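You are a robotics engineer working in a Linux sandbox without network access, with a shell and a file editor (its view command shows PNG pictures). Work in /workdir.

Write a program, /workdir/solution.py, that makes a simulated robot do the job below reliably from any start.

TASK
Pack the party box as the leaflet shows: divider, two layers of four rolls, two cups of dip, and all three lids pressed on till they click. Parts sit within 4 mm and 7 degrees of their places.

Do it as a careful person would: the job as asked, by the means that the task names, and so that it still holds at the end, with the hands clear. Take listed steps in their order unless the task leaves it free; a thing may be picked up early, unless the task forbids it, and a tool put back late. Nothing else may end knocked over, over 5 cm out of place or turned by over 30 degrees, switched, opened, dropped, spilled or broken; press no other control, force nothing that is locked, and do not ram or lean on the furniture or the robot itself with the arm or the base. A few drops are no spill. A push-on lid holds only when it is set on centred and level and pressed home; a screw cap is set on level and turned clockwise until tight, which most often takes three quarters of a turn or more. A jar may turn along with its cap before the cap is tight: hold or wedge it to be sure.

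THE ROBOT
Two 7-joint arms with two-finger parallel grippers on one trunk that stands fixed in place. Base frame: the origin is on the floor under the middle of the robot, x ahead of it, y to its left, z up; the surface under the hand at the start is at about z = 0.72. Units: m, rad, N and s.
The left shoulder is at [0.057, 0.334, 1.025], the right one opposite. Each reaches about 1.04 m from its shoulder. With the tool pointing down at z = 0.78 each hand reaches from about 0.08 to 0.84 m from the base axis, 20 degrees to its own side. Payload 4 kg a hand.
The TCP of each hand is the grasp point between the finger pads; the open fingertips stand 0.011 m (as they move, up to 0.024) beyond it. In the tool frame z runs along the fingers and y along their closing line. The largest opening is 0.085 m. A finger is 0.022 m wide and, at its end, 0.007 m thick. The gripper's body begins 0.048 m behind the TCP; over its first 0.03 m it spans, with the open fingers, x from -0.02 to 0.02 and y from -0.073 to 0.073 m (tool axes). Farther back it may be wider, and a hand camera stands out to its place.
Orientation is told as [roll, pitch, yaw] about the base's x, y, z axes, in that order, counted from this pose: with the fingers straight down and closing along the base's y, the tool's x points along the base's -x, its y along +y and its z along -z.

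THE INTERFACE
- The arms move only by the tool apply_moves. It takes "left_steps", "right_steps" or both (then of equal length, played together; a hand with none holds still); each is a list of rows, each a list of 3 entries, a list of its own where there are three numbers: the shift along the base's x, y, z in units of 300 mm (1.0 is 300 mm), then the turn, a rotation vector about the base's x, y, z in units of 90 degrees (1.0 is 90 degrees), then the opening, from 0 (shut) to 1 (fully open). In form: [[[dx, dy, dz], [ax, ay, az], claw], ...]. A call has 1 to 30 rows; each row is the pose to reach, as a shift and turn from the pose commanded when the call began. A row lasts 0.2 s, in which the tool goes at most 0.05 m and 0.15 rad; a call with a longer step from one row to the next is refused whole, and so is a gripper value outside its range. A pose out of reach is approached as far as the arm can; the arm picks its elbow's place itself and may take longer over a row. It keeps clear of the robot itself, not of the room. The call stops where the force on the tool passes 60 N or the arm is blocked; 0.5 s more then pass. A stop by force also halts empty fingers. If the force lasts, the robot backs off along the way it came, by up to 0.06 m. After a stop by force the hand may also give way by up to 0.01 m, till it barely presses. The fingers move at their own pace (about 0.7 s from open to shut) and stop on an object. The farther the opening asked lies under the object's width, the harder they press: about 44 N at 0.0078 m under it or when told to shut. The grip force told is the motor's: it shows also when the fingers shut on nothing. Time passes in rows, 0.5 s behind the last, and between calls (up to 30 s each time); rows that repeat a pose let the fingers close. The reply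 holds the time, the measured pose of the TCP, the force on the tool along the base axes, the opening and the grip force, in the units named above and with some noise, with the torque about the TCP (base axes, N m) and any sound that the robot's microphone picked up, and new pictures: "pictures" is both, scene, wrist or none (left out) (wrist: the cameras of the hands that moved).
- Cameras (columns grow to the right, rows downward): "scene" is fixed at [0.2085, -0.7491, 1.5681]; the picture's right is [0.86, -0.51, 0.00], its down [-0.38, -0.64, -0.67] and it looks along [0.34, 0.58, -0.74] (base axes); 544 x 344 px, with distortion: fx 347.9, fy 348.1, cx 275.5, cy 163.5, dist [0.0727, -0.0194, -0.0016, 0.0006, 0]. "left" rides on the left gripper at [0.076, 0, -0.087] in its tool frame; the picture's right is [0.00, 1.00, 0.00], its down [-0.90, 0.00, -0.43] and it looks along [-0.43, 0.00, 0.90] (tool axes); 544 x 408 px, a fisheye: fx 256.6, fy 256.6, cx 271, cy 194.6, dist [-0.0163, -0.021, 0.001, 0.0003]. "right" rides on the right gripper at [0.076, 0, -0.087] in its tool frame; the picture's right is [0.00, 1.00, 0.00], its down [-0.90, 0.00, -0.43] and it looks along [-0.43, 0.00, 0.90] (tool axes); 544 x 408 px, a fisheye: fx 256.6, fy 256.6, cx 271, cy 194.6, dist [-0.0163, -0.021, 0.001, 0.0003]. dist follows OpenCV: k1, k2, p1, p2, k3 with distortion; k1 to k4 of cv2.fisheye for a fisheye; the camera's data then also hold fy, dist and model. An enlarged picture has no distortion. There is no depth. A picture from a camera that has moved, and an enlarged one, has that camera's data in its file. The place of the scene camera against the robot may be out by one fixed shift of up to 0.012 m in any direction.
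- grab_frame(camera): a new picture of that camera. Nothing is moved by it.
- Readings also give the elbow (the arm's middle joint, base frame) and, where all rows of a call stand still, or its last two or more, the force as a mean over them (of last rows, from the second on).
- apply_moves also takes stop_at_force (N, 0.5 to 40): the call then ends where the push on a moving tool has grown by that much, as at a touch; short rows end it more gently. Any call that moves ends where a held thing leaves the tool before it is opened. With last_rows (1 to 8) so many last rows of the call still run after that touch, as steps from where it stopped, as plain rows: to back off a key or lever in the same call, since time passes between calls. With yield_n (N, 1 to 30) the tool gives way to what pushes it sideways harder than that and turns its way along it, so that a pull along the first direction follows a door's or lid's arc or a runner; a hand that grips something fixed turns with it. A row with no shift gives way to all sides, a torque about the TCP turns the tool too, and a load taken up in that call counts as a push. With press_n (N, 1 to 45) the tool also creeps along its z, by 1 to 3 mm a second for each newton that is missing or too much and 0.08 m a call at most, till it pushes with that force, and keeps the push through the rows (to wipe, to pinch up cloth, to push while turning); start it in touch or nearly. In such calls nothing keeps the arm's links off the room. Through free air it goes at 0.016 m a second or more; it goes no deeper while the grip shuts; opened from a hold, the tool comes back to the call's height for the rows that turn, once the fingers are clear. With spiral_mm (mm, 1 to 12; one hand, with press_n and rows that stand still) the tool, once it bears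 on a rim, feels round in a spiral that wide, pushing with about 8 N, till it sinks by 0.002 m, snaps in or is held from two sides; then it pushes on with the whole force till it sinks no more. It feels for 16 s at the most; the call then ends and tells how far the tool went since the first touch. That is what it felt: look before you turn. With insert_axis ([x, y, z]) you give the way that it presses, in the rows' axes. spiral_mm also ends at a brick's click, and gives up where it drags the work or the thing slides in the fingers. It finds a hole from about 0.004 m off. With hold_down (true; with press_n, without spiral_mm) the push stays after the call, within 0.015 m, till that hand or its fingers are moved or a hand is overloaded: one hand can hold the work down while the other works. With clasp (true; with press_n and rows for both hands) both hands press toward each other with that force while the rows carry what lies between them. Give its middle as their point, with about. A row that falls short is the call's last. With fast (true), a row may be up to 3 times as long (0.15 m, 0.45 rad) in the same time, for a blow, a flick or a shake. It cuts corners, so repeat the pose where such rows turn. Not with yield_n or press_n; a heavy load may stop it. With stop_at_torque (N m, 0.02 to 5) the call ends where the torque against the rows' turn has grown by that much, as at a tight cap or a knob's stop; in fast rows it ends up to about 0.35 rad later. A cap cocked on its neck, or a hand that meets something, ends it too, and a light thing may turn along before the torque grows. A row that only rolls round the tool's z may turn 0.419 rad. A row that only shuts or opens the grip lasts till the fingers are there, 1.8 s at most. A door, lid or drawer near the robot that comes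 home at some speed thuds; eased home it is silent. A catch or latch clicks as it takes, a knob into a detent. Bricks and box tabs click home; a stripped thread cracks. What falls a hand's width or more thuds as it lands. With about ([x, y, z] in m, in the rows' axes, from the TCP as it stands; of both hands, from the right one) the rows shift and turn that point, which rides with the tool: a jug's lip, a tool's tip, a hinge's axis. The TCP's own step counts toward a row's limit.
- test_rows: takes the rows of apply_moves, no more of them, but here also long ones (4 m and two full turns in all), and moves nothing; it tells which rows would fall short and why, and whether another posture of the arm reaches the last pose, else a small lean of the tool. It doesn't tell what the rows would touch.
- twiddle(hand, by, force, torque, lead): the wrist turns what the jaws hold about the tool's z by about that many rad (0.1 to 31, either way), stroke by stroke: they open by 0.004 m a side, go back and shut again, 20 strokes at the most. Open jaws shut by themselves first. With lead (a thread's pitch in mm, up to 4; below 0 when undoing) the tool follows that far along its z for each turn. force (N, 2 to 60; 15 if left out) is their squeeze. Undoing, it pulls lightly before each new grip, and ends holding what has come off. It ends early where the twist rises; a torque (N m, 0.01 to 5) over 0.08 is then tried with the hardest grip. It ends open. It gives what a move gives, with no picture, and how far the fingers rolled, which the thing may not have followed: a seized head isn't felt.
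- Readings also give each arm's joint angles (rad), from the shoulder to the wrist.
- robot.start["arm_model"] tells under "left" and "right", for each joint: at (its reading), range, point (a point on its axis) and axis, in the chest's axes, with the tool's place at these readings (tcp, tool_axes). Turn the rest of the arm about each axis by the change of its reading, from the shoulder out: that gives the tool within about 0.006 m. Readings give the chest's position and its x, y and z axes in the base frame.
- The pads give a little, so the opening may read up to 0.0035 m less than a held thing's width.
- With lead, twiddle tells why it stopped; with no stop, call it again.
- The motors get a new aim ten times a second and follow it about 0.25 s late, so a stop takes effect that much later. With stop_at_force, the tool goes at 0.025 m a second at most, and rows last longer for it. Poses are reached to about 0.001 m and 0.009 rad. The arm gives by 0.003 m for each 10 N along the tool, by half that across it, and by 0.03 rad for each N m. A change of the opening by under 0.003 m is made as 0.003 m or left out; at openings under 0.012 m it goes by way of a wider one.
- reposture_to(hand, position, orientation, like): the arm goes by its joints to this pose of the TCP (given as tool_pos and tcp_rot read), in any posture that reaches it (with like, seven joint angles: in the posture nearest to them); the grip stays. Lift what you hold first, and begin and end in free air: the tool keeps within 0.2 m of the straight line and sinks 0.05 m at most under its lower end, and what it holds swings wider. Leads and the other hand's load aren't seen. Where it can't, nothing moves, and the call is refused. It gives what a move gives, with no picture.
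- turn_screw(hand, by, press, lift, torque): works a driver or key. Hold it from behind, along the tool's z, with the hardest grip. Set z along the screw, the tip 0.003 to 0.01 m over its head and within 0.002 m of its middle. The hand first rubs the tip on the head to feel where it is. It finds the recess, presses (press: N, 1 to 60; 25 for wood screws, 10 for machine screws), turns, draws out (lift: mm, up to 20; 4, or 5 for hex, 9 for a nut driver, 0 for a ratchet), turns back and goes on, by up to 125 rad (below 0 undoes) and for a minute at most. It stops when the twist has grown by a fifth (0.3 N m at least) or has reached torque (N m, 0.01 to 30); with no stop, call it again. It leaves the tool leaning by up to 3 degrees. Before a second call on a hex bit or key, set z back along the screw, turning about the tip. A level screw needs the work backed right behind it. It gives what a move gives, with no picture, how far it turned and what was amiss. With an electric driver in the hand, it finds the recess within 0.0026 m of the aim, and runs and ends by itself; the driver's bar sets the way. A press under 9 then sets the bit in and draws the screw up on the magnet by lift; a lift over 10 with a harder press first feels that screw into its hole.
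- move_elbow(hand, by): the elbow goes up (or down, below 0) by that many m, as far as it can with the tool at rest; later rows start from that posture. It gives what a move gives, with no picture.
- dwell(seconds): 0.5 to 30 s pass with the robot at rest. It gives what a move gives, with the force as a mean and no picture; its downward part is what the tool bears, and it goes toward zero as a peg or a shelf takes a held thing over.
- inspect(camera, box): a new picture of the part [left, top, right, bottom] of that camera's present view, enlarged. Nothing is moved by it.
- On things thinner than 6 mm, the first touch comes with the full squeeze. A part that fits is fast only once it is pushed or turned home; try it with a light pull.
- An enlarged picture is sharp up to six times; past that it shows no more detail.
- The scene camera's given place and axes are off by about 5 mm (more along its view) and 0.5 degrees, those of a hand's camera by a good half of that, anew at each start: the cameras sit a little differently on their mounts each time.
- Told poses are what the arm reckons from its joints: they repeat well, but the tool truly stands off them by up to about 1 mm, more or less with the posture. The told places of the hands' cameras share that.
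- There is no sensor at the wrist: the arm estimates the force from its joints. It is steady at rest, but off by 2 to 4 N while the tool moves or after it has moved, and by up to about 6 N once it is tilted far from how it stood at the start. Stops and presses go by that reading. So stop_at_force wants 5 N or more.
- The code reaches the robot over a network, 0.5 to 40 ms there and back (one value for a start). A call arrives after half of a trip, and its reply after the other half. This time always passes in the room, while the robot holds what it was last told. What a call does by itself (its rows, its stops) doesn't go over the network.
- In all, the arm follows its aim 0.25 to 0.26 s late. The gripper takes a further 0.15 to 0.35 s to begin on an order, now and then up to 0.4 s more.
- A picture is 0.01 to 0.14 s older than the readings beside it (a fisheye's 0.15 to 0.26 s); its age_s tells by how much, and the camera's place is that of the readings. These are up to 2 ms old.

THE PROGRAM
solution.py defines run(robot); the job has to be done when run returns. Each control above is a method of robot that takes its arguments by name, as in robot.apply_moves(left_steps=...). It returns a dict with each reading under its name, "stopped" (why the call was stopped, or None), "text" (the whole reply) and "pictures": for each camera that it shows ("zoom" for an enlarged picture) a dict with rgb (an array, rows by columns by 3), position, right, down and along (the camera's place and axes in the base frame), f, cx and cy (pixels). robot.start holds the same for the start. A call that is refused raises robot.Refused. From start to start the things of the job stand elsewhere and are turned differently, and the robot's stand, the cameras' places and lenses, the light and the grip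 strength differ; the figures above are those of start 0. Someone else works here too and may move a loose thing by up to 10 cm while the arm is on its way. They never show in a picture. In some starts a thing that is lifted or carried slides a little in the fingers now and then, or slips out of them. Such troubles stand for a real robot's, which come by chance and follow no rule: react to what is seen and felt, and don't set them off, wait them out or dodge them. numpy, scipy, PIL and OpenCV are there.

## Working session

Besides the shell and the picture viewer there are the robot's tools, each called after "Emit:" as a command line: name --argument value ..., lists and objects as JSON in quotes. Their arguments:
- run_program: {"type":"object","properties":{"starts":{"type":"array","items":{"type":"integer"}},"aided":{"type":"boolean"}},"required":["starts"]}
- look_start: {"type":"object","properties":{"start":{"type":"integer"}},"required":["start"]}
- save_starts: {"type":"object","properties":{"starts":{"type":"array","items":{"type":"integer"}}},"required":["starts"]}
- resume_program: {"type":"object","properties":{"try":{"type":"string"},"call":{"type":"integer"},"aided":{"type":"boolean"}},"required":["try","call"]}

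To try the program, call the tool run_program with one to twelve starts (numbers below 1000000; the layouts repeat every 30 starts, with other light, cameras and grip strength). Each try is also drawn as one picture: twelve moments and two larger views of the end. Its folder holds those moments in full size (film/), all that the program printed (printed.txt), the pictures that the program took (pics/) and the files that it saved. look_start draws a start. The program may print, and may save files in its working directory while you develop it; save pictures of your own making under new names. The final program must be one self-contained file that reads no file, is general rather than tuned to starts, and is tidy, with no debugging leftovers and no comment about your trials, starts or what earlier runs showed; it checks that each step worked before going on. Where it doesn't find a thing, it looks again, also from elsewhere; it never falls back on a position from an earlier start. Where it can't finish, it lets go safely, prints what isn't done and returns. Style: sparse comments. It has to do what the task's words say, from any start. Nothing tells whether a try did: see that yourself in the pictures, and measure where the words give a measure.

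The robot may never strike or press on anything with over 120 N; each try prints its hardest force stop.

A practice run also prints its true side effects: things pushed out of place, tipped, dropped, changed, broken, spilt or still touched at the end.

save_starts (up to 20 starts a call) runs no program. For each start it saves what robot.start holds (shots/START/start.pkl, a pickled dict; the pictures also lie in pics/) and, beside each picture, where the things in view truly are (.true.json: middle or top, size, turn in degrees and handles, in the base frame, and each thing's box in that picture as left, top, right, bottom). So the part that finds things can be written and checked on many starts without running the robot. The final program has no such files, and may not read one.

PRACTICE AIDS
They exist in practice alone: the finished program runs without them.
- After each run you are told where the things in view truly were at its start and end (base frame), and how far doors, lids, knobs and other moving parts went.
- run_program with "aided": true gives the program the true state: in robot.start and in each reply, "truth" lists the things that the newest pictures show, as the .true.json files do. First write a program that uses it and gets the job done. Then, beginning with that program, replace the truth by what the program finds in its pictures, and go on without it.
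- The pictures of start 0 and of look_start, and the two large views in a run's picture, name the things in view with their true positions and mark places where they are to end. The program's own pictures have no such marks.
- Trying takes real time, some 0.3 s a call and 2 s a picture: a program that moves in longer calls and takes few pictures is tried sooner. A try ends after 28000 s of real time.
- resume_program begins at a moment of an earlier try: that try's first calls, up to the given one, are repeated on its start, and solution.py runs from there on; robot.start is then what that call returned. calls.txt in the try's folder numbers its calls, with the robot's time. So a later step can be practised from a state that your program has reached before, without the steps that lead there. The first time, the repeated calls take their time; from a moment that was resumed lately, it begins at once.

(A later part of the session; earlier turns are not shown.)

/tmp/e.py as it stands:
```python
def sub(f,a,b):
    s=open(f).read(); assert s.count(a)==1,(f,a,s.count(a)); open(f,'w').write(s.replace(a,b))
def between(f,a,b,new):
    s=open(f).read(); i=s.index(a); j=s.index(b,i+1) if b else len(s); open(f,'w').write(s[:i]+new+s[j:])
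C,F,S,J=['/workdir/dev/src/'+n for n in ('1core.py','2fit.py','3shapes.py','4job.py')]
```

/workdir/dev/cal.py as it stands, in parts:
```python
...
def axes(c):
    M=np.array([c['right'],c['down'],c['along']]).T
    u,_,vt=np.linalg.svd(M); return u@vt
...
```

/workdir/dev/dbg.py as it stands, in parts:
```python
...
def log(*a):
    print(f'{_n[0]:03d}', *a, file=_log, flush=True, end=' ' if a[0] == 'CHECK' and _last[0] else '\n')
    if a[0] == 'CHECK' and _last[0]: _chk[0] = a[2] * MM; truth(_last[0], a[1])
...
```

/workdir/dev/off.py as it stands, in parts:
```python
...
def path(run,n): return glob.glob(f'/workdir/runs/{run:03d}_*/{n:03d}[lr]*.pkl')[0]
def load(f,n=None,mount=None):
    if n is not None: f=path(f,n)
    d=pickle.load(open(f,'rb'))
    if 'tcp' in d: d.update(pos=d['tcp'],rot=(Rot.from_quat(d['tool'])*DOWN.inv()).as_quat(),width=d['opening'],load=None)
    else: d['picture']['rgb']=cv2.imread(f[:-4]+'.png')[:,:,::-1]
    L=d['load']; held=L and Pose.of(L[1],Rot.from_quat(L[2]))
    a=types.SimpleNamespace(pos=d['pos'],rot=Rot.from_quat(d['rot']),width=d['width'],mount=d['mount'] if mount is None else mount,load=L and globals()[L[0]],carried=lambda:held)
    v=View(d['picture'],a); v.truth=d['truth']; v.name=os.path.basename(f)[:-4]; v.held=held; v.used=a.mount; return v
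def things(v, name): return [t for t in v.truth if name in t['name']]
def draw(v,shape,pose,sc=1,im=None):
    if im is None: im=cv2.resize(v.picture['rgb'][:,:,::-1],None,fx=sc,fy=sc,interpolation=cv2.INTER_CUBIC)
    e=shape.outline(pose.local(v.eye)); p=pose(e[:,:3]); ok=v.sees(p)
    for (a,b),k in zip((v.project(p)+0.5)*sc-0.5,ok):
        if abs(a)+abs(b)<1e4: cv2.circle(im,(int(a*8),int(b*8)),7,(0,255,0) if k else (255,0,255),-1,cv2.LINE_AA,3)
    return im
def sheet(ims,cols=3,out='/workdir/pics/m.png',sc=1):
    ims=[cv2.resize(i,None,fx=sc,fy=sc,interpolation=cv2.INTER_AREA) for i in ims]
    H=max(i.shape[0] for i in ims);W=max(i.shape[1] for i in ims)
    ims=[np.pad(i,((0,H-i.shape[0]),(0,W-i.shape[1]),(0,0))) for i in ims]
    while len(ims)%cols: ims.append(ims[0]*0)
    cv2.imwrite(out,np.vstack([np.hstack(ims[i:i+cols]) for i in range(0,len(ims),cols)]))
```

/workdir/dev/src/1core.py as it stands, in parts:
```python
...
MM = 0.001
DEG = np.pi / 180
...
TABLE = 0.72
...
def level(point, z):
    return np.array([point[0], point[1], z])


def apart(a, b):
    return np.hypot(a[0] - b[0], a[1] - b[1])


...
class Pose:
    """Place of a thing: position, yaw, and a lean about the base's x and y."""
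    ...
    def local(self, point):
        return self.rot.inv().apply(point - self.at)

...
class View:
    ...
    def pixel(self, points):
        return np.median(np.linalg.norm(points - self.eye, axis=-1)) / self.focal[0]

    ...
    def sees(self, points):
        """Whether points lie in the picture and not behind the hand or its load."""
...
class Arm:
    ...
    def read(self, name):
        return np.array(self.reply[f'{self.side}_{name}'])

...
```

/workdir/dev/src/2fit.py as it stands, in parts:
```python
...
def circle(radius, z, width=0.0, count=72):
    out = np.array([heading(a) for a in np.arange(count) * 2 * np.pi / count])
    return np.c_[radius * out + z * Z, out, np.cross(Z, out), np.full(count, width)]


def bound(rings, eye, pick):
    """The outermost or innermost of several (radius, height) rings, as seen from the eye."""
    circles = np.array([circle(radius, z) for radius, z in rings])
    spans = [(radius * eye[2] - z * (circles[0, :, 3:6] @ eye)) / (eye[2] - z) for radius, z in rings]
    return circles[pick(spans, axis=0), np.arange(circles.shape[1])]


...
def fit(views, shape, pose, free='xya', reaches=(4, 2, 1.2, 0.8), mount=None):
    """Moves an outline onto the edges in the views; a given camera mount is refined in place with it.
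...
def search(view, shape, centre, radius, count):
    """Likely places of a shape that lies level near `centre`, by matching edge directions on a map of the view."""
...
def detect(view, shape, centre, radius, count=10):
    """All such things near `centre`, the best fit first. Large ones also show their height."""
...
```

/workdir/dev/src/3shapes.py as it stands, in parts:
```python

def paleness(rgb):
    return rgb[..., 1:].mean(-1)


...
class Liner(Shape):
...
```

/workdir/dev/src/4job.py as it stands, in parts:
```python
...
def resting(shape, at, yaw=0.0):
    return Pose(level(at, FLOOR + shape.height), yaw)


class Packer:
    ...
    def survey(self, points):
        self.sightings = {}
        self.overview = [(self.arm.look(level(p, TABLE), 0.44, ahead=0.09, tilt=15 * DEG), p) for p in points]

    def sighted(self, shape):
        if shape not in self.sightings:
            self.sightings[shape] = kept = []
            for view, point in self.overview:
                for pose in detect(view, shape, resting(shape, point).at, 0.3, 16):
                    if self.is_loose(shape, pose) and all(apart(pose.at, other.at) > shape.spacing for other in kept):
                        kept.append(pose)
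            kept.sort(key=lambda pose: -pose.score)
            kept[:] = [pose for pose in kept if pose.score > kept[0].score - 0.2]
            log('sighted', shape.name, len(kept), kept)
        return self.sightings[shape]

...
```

```bash
cd /workdir; cat > /tmp/a.py <<'E'
exec(open('/workdir/dev/off.py').read())
class Far(Cup):
    @classmethod
    def outline(cls, eye): return circle(25.2*MM,-1*MM,2*MM)
class Far2(Cup):
    @classmethod
    def outline(cls, eye): return circle(24.8*MM,-3*MM,3*MM)
class Far3(Cup):
    tone=staticmethod(lambda rgb: rgb[...,0]-rgb[...,1])
    @classmethod
    def outline(cls, eye): return bound([(24.55 * MM, 0), (23.9 * MM, -7.3 * MM)], eye, np.argmin)
names={'dip cup':(Cup,Far,Far2,Far3),'cup lid':(CupLid,),'fried party roll':(Roll,),'fluted liner':(Liner,),'divider':(Divider,)}
for d in sorted(glob.glob('/workdir/runs/04[58]_*')+glob.glob('/workdir/runs/039_*')):
    res={}
    for f in sorted(glob.glob(d+'/*survey.pkl')):
        v=load(f)
        for t in v.truth or []:
            if t['name'] not in names: continue
            c=np.array(t['centre']); b=things(v,'party box')
            if b and apart(c,b[0]['centre'])<0.11: continue
            for sh in names[t['name']]:
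                p=resting(sh,c,t['yaw']*DEG+(np.pi/2 if sh in (Liner,Divider) else 0))
                if not v.sees(p(sh.outline(p.local(v.eye))[:,:3])).mean()>0.8 or v.pixel(p.at[None])>2.0*MM: continue
                if 'a' in sh.free: q=max((fit([v],sh,Pose(p.at,p.yaw+a),sh.free+'z'*(sh.size>0.08),(4,2,1.2)) for a in (0,np.pi/2)),key=lambda q:q.score)
                else: q=fit([v],sh,p,sh.free,(4,2,1.2))
                res.setdefault(sh.__name__,[]).append(q.score)
    print(d[-12:],*[f'{k} {min(x):.2f}/{np.median(x):.2f}' for k,x in sorted(res.items())])
E
python /tmp/a.py
```

```text
s/039_start1 Cup 0.89/0.90 CupLid 0.65/0.71 Divider 1.00/1.00 Far 0.86/0.88 Far2 0.86/0.88 Far3 0.94/0.94 Liner 0.72/0.78 Roll 1.00/1.00
s/039_start2 Cup 0.87/0.89 CupLid 0.79/0.83 Divider 1.00/1.00 Far 0.86/0.93 Far2 0.86/0.93 Far3 0.93/0.97 Liner 0.76/0.87 Roll 1.00/1.00
s/039_start3 Cup 0.85/0.88 CupLid 0.78/0.81 Divider 1.00/1.00 Far 0.92/0.96 Far2 0.92/0.96 Far3 1.00/1.00 Liner 0.75/0.85 Roll 1.00/1.00
s/039_start4 Cup 0.67/0.69 CupLid 0.64/0.70 Divider 0.97/0.97 Far 0.86/0.90 Far2 0.86/0.90 Far3 0.93/0.97 Liner 0.73/0.76 Roll 1.00/1.00
s/039_start5 Cup 0.88/0.90 CupLid 0.70/0.75 Divider 0.87/0.87 Far 0.89/0.92 Far2 0.90/0.92 Far3 0.96/0.98 Liner 0.77/0.86 Roll 0.83/1.00
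s/039_start6 Cup 0.89/0.90 CupLid 0.73/0.79 Divider 0.99/0.99 Far 0.90/1.00 Far2 0.92/1.00 Far3 0.97/1.00 Liner 0.77/0.83 Roll 1.00/1.00
s/039_start7 Cup 0.82/0.85 CupLid 0.70/0.82 Divider 0.92/0.96 Far 0.88/0.89 Far2 0.88/0.90 Far3 0.90/0.92 Liner 0.51/0.80 Roll 1.00/1.00
s/039_start8 Cup 0.87/0.87 CupLid 0.73/0.79 Divider 1.00/1.00 Far 0.89/0.94 Far2 0.92/0.96 Far3 0.94/0.97 Liner 0.72/0.83 Roll 1.00/1.00
/045_start14 Cup 0.72/0.76 CupLid 0.71/0.79 Divider 1.00/1.00 Far 0.78/0.85 Far2 0.85/0.92 Far3 0.92/0.94 Liner 0.78/0.81 Roll 0.87/1.00
s/045_start3 Cup 0.85/0.89 CupLid 0.77/0.82 Divider 1.00/1.00 Far 0.92/0.96 Far2 0.92/0.96 Far3 1.00/1.00 Liner 0.81/0.84 Roll 1.00/1.00
s/045_start5 Cup 0.86/0.89 CupLid 0.69/0.76 Divider 0.99/0.99 Far 0.88/0.91 Far2 0.92/0.93 Far3 0.90/0.95 Liner 0.72/0.80 Roll 0.83/1.00
s/045_start7 Cup 0.81/0.89 CupLid 0.64/0.79 Divider 0.92/0.96 Far 0.88/0.88 Far2 0.89/0.90 Far3 0.89/0.92 Liner 0.50/0.76 Roll 1.00/1.00
048_start102 Cup 0.75/0.79 CupLid 0.83/0.90 Divider 0.89/0.89 Far 0.94/0.95 Far2 0.94/0.95 Far3 1.00/1.00 Liner 0.83/0.90 Roll 0.87/1.00
/048_start12 Cup 0.77/0.82 CupLid 0.69/0.75 Divider 1.00/1.00 Far 0.92/0.96 Far2 0.92/0.96 Far3 0.97/0.99 Liner 0.70/0.82 Roll 0.93/1.00
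048_start123 Cup 0.69/0.73 CupLid 0.70/0.79 Divider 0.89/0.89 Far 0.90/0.95 Far2 0.92/0.96 Far3 1.00/1.00 Liner 0.74/0.77 Roll 1.00/1.00
/048_start19 Cup 0.53/0.55 CupLid 0.50/0.71 Divider 1.00/1.00 Far 0.89/0.96 Far2 0.67/0.97 Far3 0.82/0.96 Liner 0.67/0.74 Roll 0.91/1.00
/048_start22 Cup 0.85/0.86 CupLid 0.74/0.80 Divider 1.00/1.00 Far 0.89/0.92 Far2 0.89/0.99 Far3 0.92/0.96 Liner 0.72/0.74 Roll 1.00/1.00
s/048_start7 Cup 0.83/0.86 CupLid 0.70/0.80 Divider 0.92/0.95 Far 0.88/0.89 Far2 0.89/0.89 Far3 0.88/0.92 Liner 0.56/0.80 Roll 1.00/1.00
```

```bash
cd /workdir; cat > /tmp/ed.py <<'E'
exec(open('/tmp/e.py').read())
sub(S,'''    def outline(cls, eye):
        rim = bound''','''    def outline(cls, eye):
        if eye[2] > AFAR:
            return circle(25.2 * MM, -MM, 2 * MM)
        rim = bound''')
sub(S,'''    def outline(cls, eye):
        skirt = circle''','''    def outline(cls, eye):
        if eye[2] > AFAR:
            return bound([(cls.radius, 0), (cls.radius, -cls.height)], eye, np.argmax)
        skirt = circle''')
sub(S,'''

def paleness(rgb):''','''

# From higher up, the edges of a small thing blur into one.
AFAR = 0.27


def paleness(rgb):''')
E
python /tmp/ed.py; cat > /tmp/a.py <<'E'
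exec(open('/workdir/dev/off.py').read())
names={'dip cup':Cup,'cup lid':CupLid,'fluted liner':Liner}
def one(d,blur=0):
    res={};fp={}
    fs=sorted(glob.glob(d+'/*survey.pkl'))[1:3]
    for f in fs:
        v=load(f)
        if blur: v.rgb=cv2.GaussianBlur(v.rgb,None,blur)
        b=things(v,'party box')
        if not b: continue
        r=v.axes[:,2]; 
        point=level(b[0]['centre'],TABLE)+((0,-0.28,0) if f==fs[0] else (0,0.3,0))
        for n,sh in names.items():
            for q in detect(v,sh,resting(sh,point).at,0.3,16):
                if apart(q.at,b[0]['centre'])<0.1: continue
                t=[t for t in things(v,n) if apart(t['centre'],q.at)<0.012]
                (res if t else fp).setdefault(sh.__name__,[]).append(round(float(q.score),2) if t else (round(float(q.score),2),np.round(q.at[:2],2).tolist()))
    print(d[-12:],blur,res,'FALSE',fp)
for d in sorted(glob.glob('/workdir/runs/04[58]_*')+glob.glob('/workdir/runs/039_*[1468]')): one(d)
one('/workdir/runs/048_start19',0.8)
E
python /tmp/a.py
```

```text
s/039_start1 0 {'Liner': [0.8, 0.72], 'Cup': [0.88, 0.86], 'CupLid': [1.0, 0.92]} FALSE {}
s/039_start4 0 {'Liner': [0.76, 0.73], 'Cup': [0.93, 0.86], 'CupLid': [0.97, 0.78]} FALSE {}
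s/039_start6 0 {'Liner': [0.89, 0.83], 'Cup': [1.0, 0.9], 'CupLid': [0.97, 0.78]} FALSE {}
s/039_start8 0 {'Liner': [0.83, 0.83], 'Cup': [1.0, 0.89], 'CupLid': [1.0, 0.9]} FALSE {}
/045_start14 0 {'Liner': [0.84, 0.78], 'Cup': [0.89, 0.85], 'CupLid': [1.0, 0.9]} FALSE {}
s/045_start3 0 {'Liner': [0.81, 0.81], 'Cup': [1.0, 0.92], 'CupLid': [0.86, 0.78]} FALSE {}
s/045_start5 0 {'Liner': [0.91, 0.8], 'Cup': [0.94, 0.89], 'CupLid': [1.0, 0.88]} FALSE {}
s/045_start7 0 {'Liner': [0.71], 'Cup': [0.89, 0.88], 'CupLid': [0.9, 0.78]} FALSE {}
048_start102 0 {'Liner': [0.91, 0.9], 'Cup': [0.96, 0.94], 'CupLid': [1.0, 0.88]} FALSE {}
/048_start12 0 {'Liner': [0.82, 0.71], 'Cup': [1.0, 0.92], 'CupLid': [0.97, 0.93]} FALSE {}
048_start123 0 {'Liner': [0.76, 0.74], 'Cup': [1.0, 0.9], 'CupLid': [1.0, 0.97]} FALSE {}
/048_start19 0 {'Liner': [0.77, 0.74], 'Cup': [0.99, 0.89], 'CupLid': [1.0, 0.97]} FALSE {}
/048_start22 0 {'Liner': [0.76, 0.72], 'Cup': [0.94, 0.89], 'CupLid': [1.0, 0.86]} FALSE {}
s/048_start7 0 {'Liner': [0.69], 'Cup': [0.89, 0.88], 'CupLid': [0.96, 0.86]} FALSE {}
/048_start19 0.8 {'Liner': [0.69, 0.67], 'Cup': [0.96, 0.89], 'CupLid': [1.0, 1.0]} FALSE {}
```

```bash
cd /workdir; cat > /tmp/a.py <<'E'
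exec(open('/workdir/dev/off.py').read())
Liner.sure=0.3
def one(d):
    res=[];fp=[]
    fs=sorted(glob.glob(d+'/*survey.pkl'))[1:7]
    for f in fs:
        v=load(f)
        b=things(v,'party box')
        if not b: continue
        ray=v.axes[:,2]; point=v.eye+ray*(TABLE-v.eye[2])/ray[2]; point[0]+=0.1
        for q in detect(v,Liner,resting(Liner,point).at,0.3,16):
            if apart(q.at,b[0]['centre'])<0.1: continue
            t=[t for t in things(v,'liner') if apart(t['centre'],q.at)<0.012]
            (res if t else fp).append(round(float(q.score),2) if t else (round(float(q.score),2),np.round(q.at[:2],2).tolist()))
    print(d[-12:],res,'FALSE',fp)
for d in sorted(glob.glob('/workdir/runs/04[58]_*')): one(d)
E
python /tmp/a.py; grep -h "search liner\|near liner\|held liner" runs/04[58]_*/log.txt | cut -c1-150
```

```text
/045_start14 [0.84, 0.78] FALSE [(0.41, [0.67, -0.8]), (0.31, [0.51, -0.46])]
s/045_start3 [0.82, 0.81] FALSE [(0.45, [0.46, -0.7]), (0.35, [0.3, -0.36]), (0.35, [0.38, 0.01])]
s/045_start5 [0.91, 0.8] FALSE [(0.39, [0.36, -0.51]), (0.38, [0.51, -0.79]), (0.34, [0.23, -0.47])]
s/045_start7 [0.7, 0.49, 0.83] FALSE [(0.42, [0.61, -0.64]), (0.35, [0.46, -0.31]), (0.4, [0.62, -0.65]), (0.39, [0.45, -0.31]), (0.41, [0.61, -0.63])]
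048_start102 [0.91, 0.9] FALSE [(0.5, [0.47, -0.75]), (0.41, [0.31, -0.42]), (0.32, [0.48, 0.37])]
/048_start12 [0.82, 0.71] FALSE [(0.43, [0.47, -0.75]), (0.37, [0.31, -0.41]), (0.3, [0.28, -0.77])]
048_start123 [0.79, 0.75] FALSE [(0.42, [0.46, -0.7]), (0.32, [0.3, -0.4])]
/048_start19 [0.77, 0.74] FALSE [(0.36, [0.46, -0.75]), (0.32, [0.31, -0.46]), (0.35, [0.46, -0.74]), (0.36, [0.46, -0.76]), (0.38, [0.38, -0.08])]
/048_start22 [0.76, 0.72] FALSE [(0.36, [0.67, -0.79]), (0.35, [0.51, -0.47]), (0.46, [0.67, -0.8]), (0.38, [0.51, -0.52])]
s/048_start7 [0.69, 0.56, 0.93] FALSE [(0.41, [0.61, -0.64]), (0.35, [0.46, -0.35]), (0.43, [0.62, -0.64]), (0.35, [0.45, -0.3]), (0.32, [0.43, -0.58]), (0.32, [0.39, -0.06])]
023 search liner 0.19 [668.4 -594.3 751.3 a0.1 s0.81] [[668.6 -594.3 749.9 a-0.0 s0.96], [668.1 -444.1 749.8 a-0.1 s0.94]]
024 near liner [668.7 -594.9 750.0 a179.9 s1.00] [ 0.1 -0.6  0.1] pitch 0
045 near liner [668.4 -444.7 750.0 a180.1 s1.00] [ 0.1 -0.3 -1.2] pitch 0
023 search liner 0.19 [463.0 -332.4 748.3 a1.5 s0.76] [[463.1 -332.4 749.9 a1.5 s0.91], [467.3 -482.4 750.0 a1.6 s0.89]]
024 near liner [463.7 -332.6 750.0 a181.5 s0.97] [ 0.6 -0.2  0.1] pitch 0
044 search liner 0.19 [467.4 -482.3 751.4 a1.4 s0.82] [[467.4 -482.3 749.9 a1.5 s0.98]]
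045 near liner [467.6 -482.3 750.0 a181.5 s0.97] [0.2 0.  0.1] pitch 0
025 search liner 0.19 [517.7 -594.8 751.8 a0.0 s0.70] [[517.7 -444.4 749.4 a-0.1 s0.94], [517.9 -594.8 749.9 a-0.1 s0.94]]
026 near liner [518.3 -594.8 750.0 a179.9 s0.94] [ 0.4 -0.1  0.1] pitch 0
046 search liner 0.19 [517.9 -445.0 748.4 a-0.1 s0.83] [[518.1 -445.0 750.0 a-0.1 s0.95]]
047 near liner [518.4 -444.9 750.0 a179.9 s0.88] [0.3 0.1 0. ] pitch 0
023 search liner 0.19 [617.0 -444.5 750.9 a-0.1 s0.82] [[617.1 -444.5 749.7 a-0.1 s0.86], [617.2 -294.0 749.3 a-0.0 s0.69]]
024 near liner [617.3 -445.0 750.0 a179.9 s0.93] [ 0.2 -0.4  0.3] pitch 0
025 held liner [-0.5  0.6 -1.3] [ 0.1 -0.3 -0.1] 0.75
026 held liner [-0.3 -0.1  0.1] [0.  0.1 0.1] 0.75
048 search liner 0.19 [616.9 -295.0 750.6 a-0.1 s0.77] [[617.0 -295.1 749.5 a-0.1 s0.82]]
049 near liner [617.4 -294.9 750.0 a179.8 s0.97] [0.4 0.2 0.5] pitch 0
050 held liner [-0.6  0.2 -0.1] [ 0.1  0.1 -0. ] 0.72
030 near liner [468.3 -393.7 750.0 a180.1 s0.98] [ 0.1  0.3 -0.7] pitch 0
031 held liner [-0.1  1.  -1.7] [-0.2 -0.3 -0.3] 0.93
051 near liner [468.4 -544.2 750.0 a180.1 s1.00] [ 0.1 -0.3  0. ] pitch 0
024 near liner [468.0 -545.3 750.0 a179.9 s0.99] [-0.1 -0.  -0.5] pitch 0
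025 held liner [-0.6  0.6 -6.3] [-0.1  0.  -0.1] 0.77
047 near liner [468.0 -395.3 750.0 a179.9 s0.97] [-0.1 -0.3  0.1] pitch 0
023 search liner 0.19 [463.4 -331.6 748.1 a1.6 s0.69] [[463.5 -331.5 750.0 a1.5 s0.96], [467.7 -481.6 749.7 a1.7 s0.90]]
024 near liner [463.9 -331.8 750.0 a181.6 s0.99] [ 0.4 -0.3  0. ] pitch 0
045 near liner [468.4 -481.2 750.0 a181.6 s0.94] [ 0.1 -0.   0.3] pitch 0
030 near liner [468.2 -545.4 750.0 a179.9 s0.99] [ 0.2 -0.3 -0.7] pitch 0
053 near liner [468.5 -395.0 750.0 a179.8 s1.00] [ 0.6  0.  -0.2] pitch 0
023 search liner 0.19 [667.5 -595.1 751.2 a-0.2 s0.78] [[667.6 -595.1 749.7 a-0.2 s0.95], [667.6 -444.5 749.2 a-0.1 s0.81]]
024 near liner [667.9 -595.0 750.0 a179.8 s0.94] [0.3 0.1 0.3] pitch 0
045 near liner [667.8 -445.3 750.0 a179.8 s0.91] [-0.2 -0.3 -0.6] pitch 0
046 held liner [-1.1 -0.2 -3.9] [ 0.1 -0.3 -0. ] 0.74
023 search liner 0.19 [617.2 -444.6 749.6 a-0.1 s0.76] [[617.2 -444.6 749.7 a-0.1 s0.75], [617.0 -294.2 749.4 a0.0 s0.61]]
024 near liner [617.2 -444.7 750.0 a179.9 s0.90] [ 0.  -0.1  0.3] pitch 0
046 search liner 0.19 [617.1 -294.8 750.1 a-0.1 s0.84] [[617.1 -294.8 749.7 a-0.1 s0.83]]
047 near liner [616.9 -294.9 750.0 a180.0 s0.94] [-0.2 -0.1  0.3] pitch 0
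048 search liner 0.19 [617.2 -295.3 750.0 a180.2 s0.79] [[617.2 -295.2 749.4 a0.2 s0.80]]
049 near liner [617.3 -295.3 750.0 a180.2 s0.93] [ 0.1 -0.1  0.6] pitch 0
050 held liner [ 0.2  0.8 -1.6] [ 0.1 -0.  -0. ] 0.67
```

```bash
cd /workdir; sed -i 's/kept\[0\].score - 0.2\]/kept[0].score - 0.25]/' dev/src/4job.py; cat > dev/odd.sh <<'E'
# odd.sh run: the lines of the logs that are out of the ordinary
cd /workdir; for d in runs/${1}_*; do echo "## $d"; python - $d/log.txt <<'P'
import sys,re
step=''
for l in open(sys.argv[1]):
    l=l.rstrip(); w=l.split()
    if len(w)<2: continue
    k=w[1]; show=True
    if k=='==': step=' '.join(w[2:-1]); continue
    if k in('top','elbow','ribs','mount','release'): show=False
    if k=='sighted': show=w[-1]=='[]' and w[0]>'015'
    if k=='grip': show=False
    if k=='near': show=float(re.search(r's(\d\.\d+)',l)[1])<0.85
    if k=='search': show='liner' not in l and 'box lid' not in l or l.endswith('[]')
    if k=='STOP': show='as much as was asked' not in l
    if k=='HEARD': show='snap' not in l and 'click' not in l
    if k=='try': show=w[-1]!='in' or w[2]!='0.0'
    if k=='lowered': show=abs(float(w[2]))>2
    if k=='CHECK':
        s=re.sub(r' true.*','',l); show=float(s.split()[-1])<0.85
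    if k in('cup','lid'): show=float(w[-1])<0.85
    if show: print(f'{step[:4]}{step[4:].replace(" of layer ","/")}:',re.sub(r' +',' ',l)[:150])
P
done
E
bash dev/odd.sh 048
```

```text
## runs/048_start102
divider: 017 STOP stopped in row 4 (right hand): the held thing left the tool; the commanded pose is now the measured one
divider: 017 SLIP divider [ 0.3041 -0.5861 0.8537] True
divider: 023 try 0.0 0.0 768.0 STOP
divider: 025 try 0.0 0.0 768.2 STOP
divider: 028 CHECK divider [-35.6 1.2 -4. ] [0. 0. 0.2] 0.8 true (-35 1 -31 a0 t0)
liner 1: 031 held liner [-0.1 1. -1.7] [-0.2 -0.3 -0.3] 0.93
roll 1/2: 059 nudge [ 0.9 -3.2] touch -2.0 False [ 0.4 -0.3 0.1]
cup lid 1: 088 near cup lid [262.4 81.1 733.0 a135.0 s0.81] [-0.5 0.4 0. ] pitch 0
cup lid 1: 093 box [1.13 0.38] 0.05 0.94
cup lid 1: 095 box [-1.15 -0.33] -0.0 0.99
cup lid 1: 097 push -1.6 [ 0.3 1.1 10. ] True
cup lid 2: 110 box [1.08 0.23] -0.07 0.89
cup lid 2: 110 nudge [ 0.6 -1.6] touch 1.3 True [ 0.7 2.5 -1. ]
cup lid 2: 113 push -2.4 [-2.5 -0.1 17.7] True
box lid: 117 near box lid [304.8 -435.3 749.0 a90.1 s0.55] [-0.4 1.3 -0.2] pitch -4
box lid: 117 SLIP box lid [ 0.3045 -0.4381 0.7984] False
box lid: 121 lowered 2.1 [0.9 0.4 1.8] True
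box lid: 123 box [1.27 1.04] -0.04 0.99
box lid: 123 push 2.3 [-5.3 -2.5 31.8] True
## runs/048_start12
liner 1: 025 held liner [-0.6 0.6 -6.3] [-0.1 0. -0.1] 0.77
roll 1/1: 030 held roll [-1.8 -0.1 0. ] [0. 0. 0.1] 1.0
roll 1/1: 032 nudge [ 3.5 -3.3] touch -1.9 False [-0.8 1.1 0.9]
roll 2/1: 036 held roll [-1.9 0.5 -0. ] [0. 0. 0.3] 1.0
roll 4/1: 044 held roll [-1.6 0.6 -0. ] [0. 0. 0.1] 1.0
liner 2: 050 CHECK liner [34.6 0.4 -6.6] [-0.1 0.1 0.3] 0.82 true (34 0 -19 a0 t0) (33 -2 -45 a0 t0)
roll 1/2: 053 held roll [-2. 1.3 -0. ] [-0. -0. 0.1] 1.0
roll 2/2: 057 held roll [-1.9 0.9 0. ] [ 0. -0. 0.1] 1.0
roll 3/2: 061 box [-1.15 0.35] -0.03 0.74
roll 4/2: 065 box [-1.03 0.31] -0.06 0.88
cup 1: 074 nudge [-0.2 1.9] touch -0.4 True [-0.1 1.6 0.6]
cup 1: 077 nudge [-0. 2.] touch -0.2 True [-0.7 1.4 -0.1]
cup 1: 080 nudge [-0.1 2. ] touch -0.3 True [-0.1 0.4 1.3]
cup 2: 087 held cup [-0.8 -0.1 -1.7] [0. 0. 0.] 0.92
cup lid 1: 100 push -2.0 [-1. 1.1 13.9] True
cup lid 2: 113 nudge [-0. -2.] touch -0.7 True [-0.8 2.4 2. ]
cup lid 2: 116 push -3.0 [-2.2 0.7 17.2] True
box lid: 120 near box lid [304.9 -437.1 749.0 a90.0 s0.83] [-0.3 0.4 -0.3] pitch -4
box lid: 124 push 1.6 [-3.5 0.5 23.2] True
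## runs/048_start123
divider: 022 CHECK divider [-35. 0.5 -4. ] [0. 0. 0.1] 0.81 true (-35 -0 -31 a0 t0)
roll 1/1: 030 held roll [-1.5 -0.5 0. ] [-0. 0. -0.] 1.0
roll 3/1: 038 box [-0.59 -0.32] -0.01 0.69
roll 4/1: 042 box [-1.36 0.17] -0.02 0.72
roll 1/2: 053 nudge [-1. -4.4] touch -1.9 False [-0.6 0.1 0.8]
roll 2/2: 059 box [-0.48 -0.11] -0.05 0.7
roll 2/2: 059 nudge [-2.9 -1.3] touch -1.4 False [-1.8 1.7 2.2]
roll 4/2: 067 box [-0.24 -1.41] 0.09 0.69
roll 4/2: 067 held roll [-1.4 -0.6 -0. ] [ 0. -0. 0.] 1.0
cup 1: 072 box [ 1.59 -0.06] -0.06 0.89
cup 1: 074 box [-1.67 0.11] 0.09 0.93
cup 1: 076 nudge [ 2.8 -1.6] touch -0.5 True [-1.3 -0.3 1.7]
cup lid 1: 087 near cup lid [260.6 119.1 733.0 a135.0 s0.76] [-0.5 0.3 0. ] pitch 0
cup lid 1: 092 box [ 0.15 -0.02] -0.06 0.62
cup lid 1: 096 box [1.61 0.2 ] -0.01 0.65
cup lid 1: 096 push -2.7 [-4.1 -2.4 18. ] True
cup lid 1: 097 box [-1.41 -0.44] 0.12 0.86
cup lid 1: 099 nudge [ 2.8 -1.5] touch -0.9 True [ 0. -0.9 0. ]
cup lid 2: 103 near cup lid [261.6 45.8 733.0 a225.0 s0.82] [-0.5 0.2 0. ] pitch 0
cup lid 2: 108 box [ 0.31 -0. ] 0.04 0.69
cup lid 2: 112 push -2.2 [-2.1 -0.6 13.6] True
box lid: 116 near box lid [302.3 -378.0 749.0 a91.7 s0.72] [ 0.5 0.4 -0.1] pitch -18
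box lid: 118 lowered 3.0 [ 1. -1.2 -2.1] True
box lid: 120 push 2.3 [-4.4 -3.8 28.2] True
## runs/048_start19
divider: 021 try 0.0 0.0 767.4 STOP
divider: 023 try 0.0 0.0 767.7 STOP
divider: 025 try 0.0 0.5 767.6 STOP
divider: 028 CHECK divider [-35.4 0.2 -4. ] [0. 0. 0.1] 0.81 true (-35 -1 -31 a0 t0)
roll 4/1: 050 box [-1.28 0.04] -0.04 0.81
roll 4/1: 050 nudge [-2.9 1.5] touch -1.8 False [ 2.1 -1.4 0.2]
cup 1: 072 sighted cup 0 []
cup 1: 074 sighted cup 0 []
cup 2: 086 sighted cup 0 []
cup 2: 089 sighted cup 0 []
cup 2: 092 sighted cup 0 []
## runs/048_start22
liner 2: 046 held liner [-1.1 -0.2 -3.9] [ 0.1 -0.3 -0. ] 0.74
roll 4/2: 063 box [-1.47 0. ] -0.02 0.78
cup 1: 068 box [0.87 0.6 ] -0.04 0.87
cup lid 1: 085 box [1.44 0.34] -0.04 0.89
cup lid 1: 087 box [-1.38 -0.36] -0.04 0.85
cup lid 1: 089 box [1.01 0.41] -0.05 0.78
cup lid 1: 089 push -2.1 [-3.1 -0.9 16.9] True
cup lid 1: 090 box [-0.86 -0.73] 0.13 0.99
cup lid 2: 100 box [ 1.09 -0.09] 0.04 0.75
cup lid 2: 104 nudge [-0. 2.] touch -0.4 True [0.6 0.9 3.3]
cup lid 2: 107 box [ 0.67 -0.75] -0.15 0.87
cup lid 2: 107 nudge [-0. 2.1] touch -0.5 True [ 0.5 -1.4 2. ]
cup lid 2: 110 push -2.6 [-0.4 -0.9 12.2] True
box lid: 114 near box lid [504.9 -486.8 749.0 a90.0 s0.81] [ 0.2 0.4 -0.6] pitch 0
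box lid: 118 push 2.3 [-7.8 -0.9 34.1] True
## runs/048_start7
divider: 022 CHECK divider [-35.4 0.1 -4. ] [0. 0. 0.] 0.84 true (-34 -0 -31 a0 t0)
liner 1: 027 CHECK liner [ 34.9 -0.2 -32.4] [-0.2 0.2 -0.5] 0.84 true (35 -1 -45 a-1 t0)
roll 2/1: 034 box [-1.16 -0.49] -0.05 0.76
roll 4/1: 042 box [-1.01 0.68] -0.02 0.79
liner 2: 047 SLIP liner [ 0.6169 -0.2948 0.7566] False
liner 2: 050 held liner [ 0.2 0.8 -1.6] [ 0.1 -0. -0. ] 0.67
roll 4/2: 067 box [-1.36 -0.03] -0.01 0.79
roll 4/2: 067 held roll [-0.8 1.3 -0. ] [0. 0. 0.1] 1.0
cup 1: 071 held cup [-0.8 1.3 0.2] [0. 0. 0.] 0.85
cup lid 1: 093 push -2.9 [-1.7 0.6 11.5] True
cup lid 1: 094 box [-1.27 -0.63] -0.02 0.96
cup lid 2: 106 push -3.1 [-0.6 3.4 14.2] True
box lid: 110 near box lid [454.6 -336.6 749.0 a90.0 s0.80] [ 0.4 0. -0.3] pitch 0
box lid: 112 lowered 2.1 [-2.9 1.3 1.1] True
box lid: 114 push 2.4 [-7.1 -3.9 26.4] True
```

```bash
cd /workdir; cat > dev/final.py <<'E'
# final.py runs...: errors of the parts in the box frame, from the last pictures that list them
import sys,glob,pickle,numpy as np
P={'divider':[(-35,0,751)],'fluted liner':[(35,0,737),(35,0,763)],'fried party roll':[(u,0,z) for z in (736,762) for u in (-11.5,19.5,50.5,81.5)],
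   'dip cup':[(-68.5,-29,742),(-68.5,29,742)],'cup lid':[(-68.5,-29,758),(-68.5,29,758)]}
for r in sys.argv[1:]:
  for d in sorted(glob.glob(f'/workdir/runs/{r}_*')):
    res={}
    for f in sorted(glob.glob(d+'/*.pkl')):
        t=pickle.load(open(f,'rb'))['truth'] or []
        b=[x for x in t if x['name']=='party box']
        if not b: continue
        a=np.radians(b[0]['yaw']+180); R=np.array([[np.cos(a),np.sin(a)],[-np.sin(a),np.cos(a)]])
        for x in t:
            c=np.array(x['centre'])*1e3; uv=R@(c[:2]-np.array(b[0]['centre'][:2])*1e3)
            for i,p in enumerate(P.get(x['name'],[])):
                if np.hypot(*(uv-p[:2]))<12 and abs(c[2]-p[2])<5: res[x['name'],i]=uv-p[:2]
    print(d[14:],' | '.join(n.split()[-1]+' '+' '.join('%.1f,%.1f'%tuple(res[n,i])+('!' if np.hypot(*res[n,i])>3.2 else '') if (n,i) in res else '-' for i in range(len(P[n]))) for n in P if n!='cup lid'))
E
python dev/final.py 039 045 048; grep -A4 "047 near liner" runs/048_start7/log.txt | cut -c1-200
```

```text
039_start1 divider 0.0,-0.0 | liner 0.0,0.0 0.0,0.0 | roll -2.5,-0.0 1.5,1.0 0.5,0.0 0.5,1.0 -2.5,-0.0 1.5,0.0 1.5,0.0 -2.5,0.0 | cup 0.5,-1.0 1.5,-1.0
039_start2 divider 0.0,1.0 | liner -2.0,1.0 0.0,0.0 | roll -2.5,-0.0 0.5,1.0 0.5,1.0 0.5,2.0 -1.5,1.0 -2.5,1.0 -0.5,1.0 -1.5,1.0 | cup 0.5,-2.0 0.5,-1.0
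039_start3 divider 0.0,1.0 | liner -1.0,-1.0 1.0,0.0 | roll -1.5,1.0 0.5,0.0 0.5,0.0 1.5,0.0 -1.5,-2.0 1.5,-1.0 1.5,2.0 - | cup - -
039_start4 divider -0.1,-0.4 | liner -1.9,0.3 0.3,-2.5 | roll -0.3,-2.8 -0.5,0.3 0.6,0.6 -1.3,0.6 -0.3,-2.8 -1.5,0.3 0.7,-0.4 -1.4,1.6 | cup 0.5,-1.8 0.4,-0.7
039_start5 divider 0.9,-0.0 | liner -1.8,1.1 0.2,0.9 | roll -3.5,0.3! -0.3,1.3 -0.3,0.6 -2.0,2.1 -0.4,2.0 1.7,1.2 0.7,0.5 -1.0,2.0 | cup - -
039_start6 divider 1.0,-0.0 | liner -2.0,-2.0 0.0,0.0 | roll -1.5,2.0 -0.5,1.0 0.5,1.0 -1.5,0.0 2.5,1.0 0.5,1.0 1.5,0.0 1.5,0.0 | cup -0.5,-1.0 0.5,-0.0
039_start7 divider -0.1,0.1 | liner 0.0,-1.1 -1.0,-1.0 | roll -2.6,-0.8 -0.5,-0.7 -0.4,-1.4 1.8,-0.3 - - - - | cup - -
039_start8 divider -0.0,-0.8 | liner -1.0,-1.2 1.0,0.7 | roll -2.5,-0.5 0.5,0.3 0.6,1.2 -2.4,0.2 -0.5,-0.6 0.5,-0.7 1.5,0.2 2.6,1.1 | cup 2.4,-2.7! -1.5,-0.5
045_start14 divider -0.1,0.2 | liner -0.9,-0.2 -1.0,0.8 | roll -2.5,-0.7 -0.5,-0.0 -1.5,0.6 0.6,0.3 -1.6,1.3 -1.4,-2.1 0.6,-0.3 -2.3,-1.9 | cup -0.1,0.4 -1.1,-0.6
045_start3 divider 0.0,-0.0 | liner 0.0,1.0 -1.0,0.0 | roll -1.5,-0.0 0.5,-1.0 -0.5,0.0 1.5,1.0 -2.5,1.0 -0.5,1.0 -0.5,1.0 -0.5,-1.0 | cup 0.5,-0.0 0.5,1.0
045_start5 divider -0.1,0.7 | liner -0.9,-0.6 -0.9,-0.6 | roll 0.5,0.2 -0.5,-1.0 -0.3,-0.3 -1.1,-0.4 0.5,0.2 0.5,-1.1 -1.4,-1.1 -3.1,-0.2 | cup 0.9,-2.1 1.2,0.2
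045_start7 divider -0.1,0.1 | liner -0.0,-2.1 -1.0,-1.0 | roll -0.5,1.0 -0.5,-0.7 -0.3,0.6 -2.3,-0.9 -0.5,0.0 -0.5,-0.7 -0.3,-0.4 -3.2,0.2 | cup 1.8,0.7 1.9,0.9
048_start102 divider -0.1,0.6 | liner -0.9,0.4 -0.8,-1.6 | roll -1.5,-0.9 -0.4,-0.7 -0.3,-1.5 -0.3,-0.3 -0.5,0.2 -0.5,0.3 0.6,0.6 -2.3,-0.5 | cup 0.5,-1.8 -0.7,0.2
048_start12 divider -0.1,-0.4 | liner -1.8,-1.7 -0.9,0.4 | roll -3.5,-0.0! 0.5,0.4 0.6,0.6 -2.3,0.5 -2.6,1.0 -0.5,0.3 -0.3,-0.5 -2.3,0.5 | cup -0.5,-1.9 0.4,-1.7
048_start123 divider 0.0,-1.0 | liner 0.0,1.0 -1.0,-3.0 | roll -0.5,-1.0 -0.5,0.0 -1.5,0.0 0.5,-1.0 -1.5,-1.0 -2.5,0.0 -0.5,0.0 -0.5,2.0 | cup -2.5,-0.0 -0.5,-1.0
048_start19 divider 0.0,-1.0 | liner 0.0,0.0 0.0,0.0 | roll 1.5,-0.0 -0.5,-1.0 -0.5,-1.0 2.5,-2.0! -0.5,1.0 -0.5,-1.0 0.5,-1.0 1.5,0.0 | cup 0.5,-2.0 -
048_start22 divider -0.2,-0.3 | liner 0.1,1.3 0.1,1.3 | roll 0.3,0.6 -0.4,0.3 -0.1,0.1 2.0,1.2 0.2,1.6 -0.2,-1.7 -1.0,-1.0 1.1,0.1 | cup 1.6,-0.4 0.3,0.9
048_start7 divider -1.1,0.1 | liner -1.0,-1.0 0.1,-0.1 | roll -1.7,-1.9 -0.5,-0.7 -0.3,-0.4 -0.3,-1.1 1.5,0.9 -1.6,-1.6 0.7,-0.5 -0.5,-3.1 | cup 0.6,-1.2 1.9,0.9
047 near liner [616.9 -294.9 750.0 a180.0 s0.94] [-0.2 -0.1  0.3] pitch 0
047 grip 0.0051 22.1
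047 SLIP liner [ 0.6169 -0.2948  0.7566] False
048 search liner 0.19 [617.2 -295.3 750.0 a180.2 s0.79] [[617.2 -295.2 749.4 a0.2 s0.80]]
049   top -0.4
```

```bash
cd /workdir; cat > /tmp/a.py <<'E'
import sys,glob,pickle,os,numpy as np
for d in sys.argv[1:]:
    print(d); last={}
    for f in sorted(glob.glob(f'/workdir/runs/{d}/*.pkl')):
        t=pickle.load(open(f,'rb'))['truth'] or []
        b=[x for x in t if x['name']=='party box']
        if not b: continue
        a=np.radians(b[0]['yaw']+180); R=np.array([[np.cos(a),np.sin(a)],[-np.sin(a),np.cos(a)]]); out=[]
        cur={'box':np.array(b[0]['centre'][:2])*1e3}
        for x in t:
            c=np.array(x['centre'])*1e3; uv=R@(c[:2]-np.array(b[0]['centre'][:2])*1e3)
            if abs(uv[0])<100 and abs(uv[1])<60 and c[2]<770 and x['name'] in('fluted liner','fried party roll'):
                cur[x['name'][-5:].strip()+str(int(c[2]>750)+1)+('' if 'liner' in x['name'] else 'abcd'[int(np.clip(round((uv[0]+11.5)/31),0,3))])]=uv
        for k,v in cur.items():
            if k not in last or np.abs(v-last[k]).max()>0.5: out.append(f'{k} {v[0]:.0f},{v[1]:.0f}'); last[k]=v
        if out and int(os.path.basename(f)[:3])<72: print('  ',os.path.basename(f)[:-4],'; '.join(out))
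E
python /tmp/a.py 048_start12 039_start5 039_start6; grep -h "CHECK roll\|CHECK liner" runs/048_start12/log.txt | cut -c1-110
```

```text
048_start12
   001r_survey box 383,-193
   027r_examine liner1 34,0
   031r_examine liner1 33,0; roll1a -15,3
   033r_examine liner1 33,-2; roll1a -15,-0
   037r_examine roll1b 20,0
   041r_examine roll1c 51,1
   045r_examine roll1d 79,1; roll1a -14,0
   050r_examine liner2 34,0
   054r_examine roll2a -14,1
   058r_examine roll2b 19,0
   062r_examine roll2c 50,-1
   066r_examine roll2d 79,1
039_start5
   001r_survey box 425,-233
   020r_enter box 426,-233
   022r_examine box 426,-234
   027r_examine liner1 35,-0
   032r_examine liner1 33,0; roll1a -15,-1
   036r_examine liner1 34,1; roll1a -14,-1
   038r_examine liner1 34,2; roll1a -14,0
   043r_examine roll1b 21,1
   048r_examine roll1c 52,0
   053r_examine box 426,-233; roll1d 79,2; roll1b 19,1; liner1 33,1; roll1c 50,1; roll1a -15,0
   060r_examine liner2 34,1
   065r_examine liner2 35,1; roll2a -12,2
   070r_examine roll2b 21,1
039_start6
   001r_survey box 483,-234
   020r_enter box 484,-234
   027r_examine liner1 34,-0
   032r_examine liner1 32,-0; roll1a -15,3
   034r_examine liner1 33,-2; roll1a -14,1
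   039r_examine roll1b 19,0
   044r_examine roll1c 51,1
   049r_examine roll1d 80,0; roll1b 18,0
   054r_examine liner2 35,-0; roll1b 19,0; roll1a -14,2
   059r_examine roll2a -10,-0
   064r_examine liner2 35,1; roll2b 20,0
   068r_approach roll2c 52,-0
027 CHECK liner [ 34.6   0.8 -32.3] [-0.3 -0.  -0.2] 0.86 true (34 0 -45 a0 t0)
031 CHECK roll [-15.    3.3 -46. ] 0.0 1.0 true (-15 3 -46 a-0 t72)
033 CHECK roll [-14.2   1.1 -46. ] 0.4 1.0 true (-15 -0 -46 a-0 t72)
037 CHECK roll [ 20.1   1.3 -46. ] -0.5 1.0 true (20 0 -46 a-1 t0)
041 CHECK roll [ 51.9   1.4 -46. ] 0.2 1.0 true (51 1 -46 a-0 t0)
045 CHECK roll [ 79.6   0.9 -46. ] 0.2 1.0 true (79 1 -46 a-0 t36)
050 CHECK liner [34.6  0.4 -6.6] [-0.1  0.1  0.3] 0.82 true (34 0 -19 a0 t0) (33 -2 -45 a0 t0)
054 CHECK roll [-13.5   1.8 -20. ] -0.0 1.0 true (-14 1 -20 a-0 t0) (-14 0 -46 a-0 t72)
058 CHECK roll [ 19.6   1.6 -20. ] 0.1 1.0 true (19 0 -20 a-0 t0) (20 0 -46 a-1 t0)
062 CHECK roll [ 50.3   0.8 -20. ] -0.6 1.0 true (50 -1 -20 a-0 t0) (51 1 -46 a-0 t0)
066 CHECK roll [ 79.4   0.9 -20. ] 0.3 1.0 true (79 1 -20 a-0 t0) (79 1 -46 a-0 t36)
```

```bash
cd /workdir; cat > /tmp/a.py <<'E'
exec(open('/workdir/dev/off.py').read())
ims=[]
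for d,n,p in (('048_start102',117,Pose([.3048,-.4366,.749],90*DEG)),('048_start102',119,Pose([.3048,-.4366,.749],90*DEG)),('048_start123',116,Pose([.3023,-.378,.749],91.7*DEG))):
    v=load(glob.glob(f'/workdir/runs/{d}/{n}[lr]*.pkl')[0]); q=fit([v],BoxLid,p,'xya',(3,1.5,1)); print(v.name,q,fit([v],GlaringLid,p,'xya',(3,1.5,1)))
    ims.append(draw(v,BoxLid,q,2)[:,250:850])
sheet(ims,3)
E
python /tmp/a.py; grep -A9 "== box lid" runs/048_start102/log.txt | cut -c1-150
```

```text
117r_pick [304.76 -435.32 749.00 a90.06 s0.55] [303.92 -434.75 749.00 a90.08 s0.55]
119r_pick [305.36 -435.28 749.00 a90.05 s0.99] [304.79 -434.82 749.00 a90.10 s0.67]
116r_pick [302.27 -377.99 749.00 a91.73 s0.72] [302.27 -377.99 749.00 a91.73 s0.72]
115 == box lid 698.3
115 sighted box lid 1 [[304.5 -436.0 747.1 a90.0 s0.92]]
116 search box lid 0.19 None [[305.1 -436.6 749.2 a90.0 s0.95]]
117   top -1.0
117 near box lid [304.8 -435.3 749.0 a90.1 s0.55] [-0.4  1.3 -0.2] pitch -4
117 SLIP box lid [ 0.3045 -0.4381  0.7984] False
119   top 0.2
119 near box lid [305.4 -435.3 749.0 a90.1 s0.99] [0.4 1.4 0. ] pitch -4
119 grip 0.014 29.5
121 STOP stopped in row 4 (right hand): the force on the tool changed by as much as was asked; the commanded pose now l
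```

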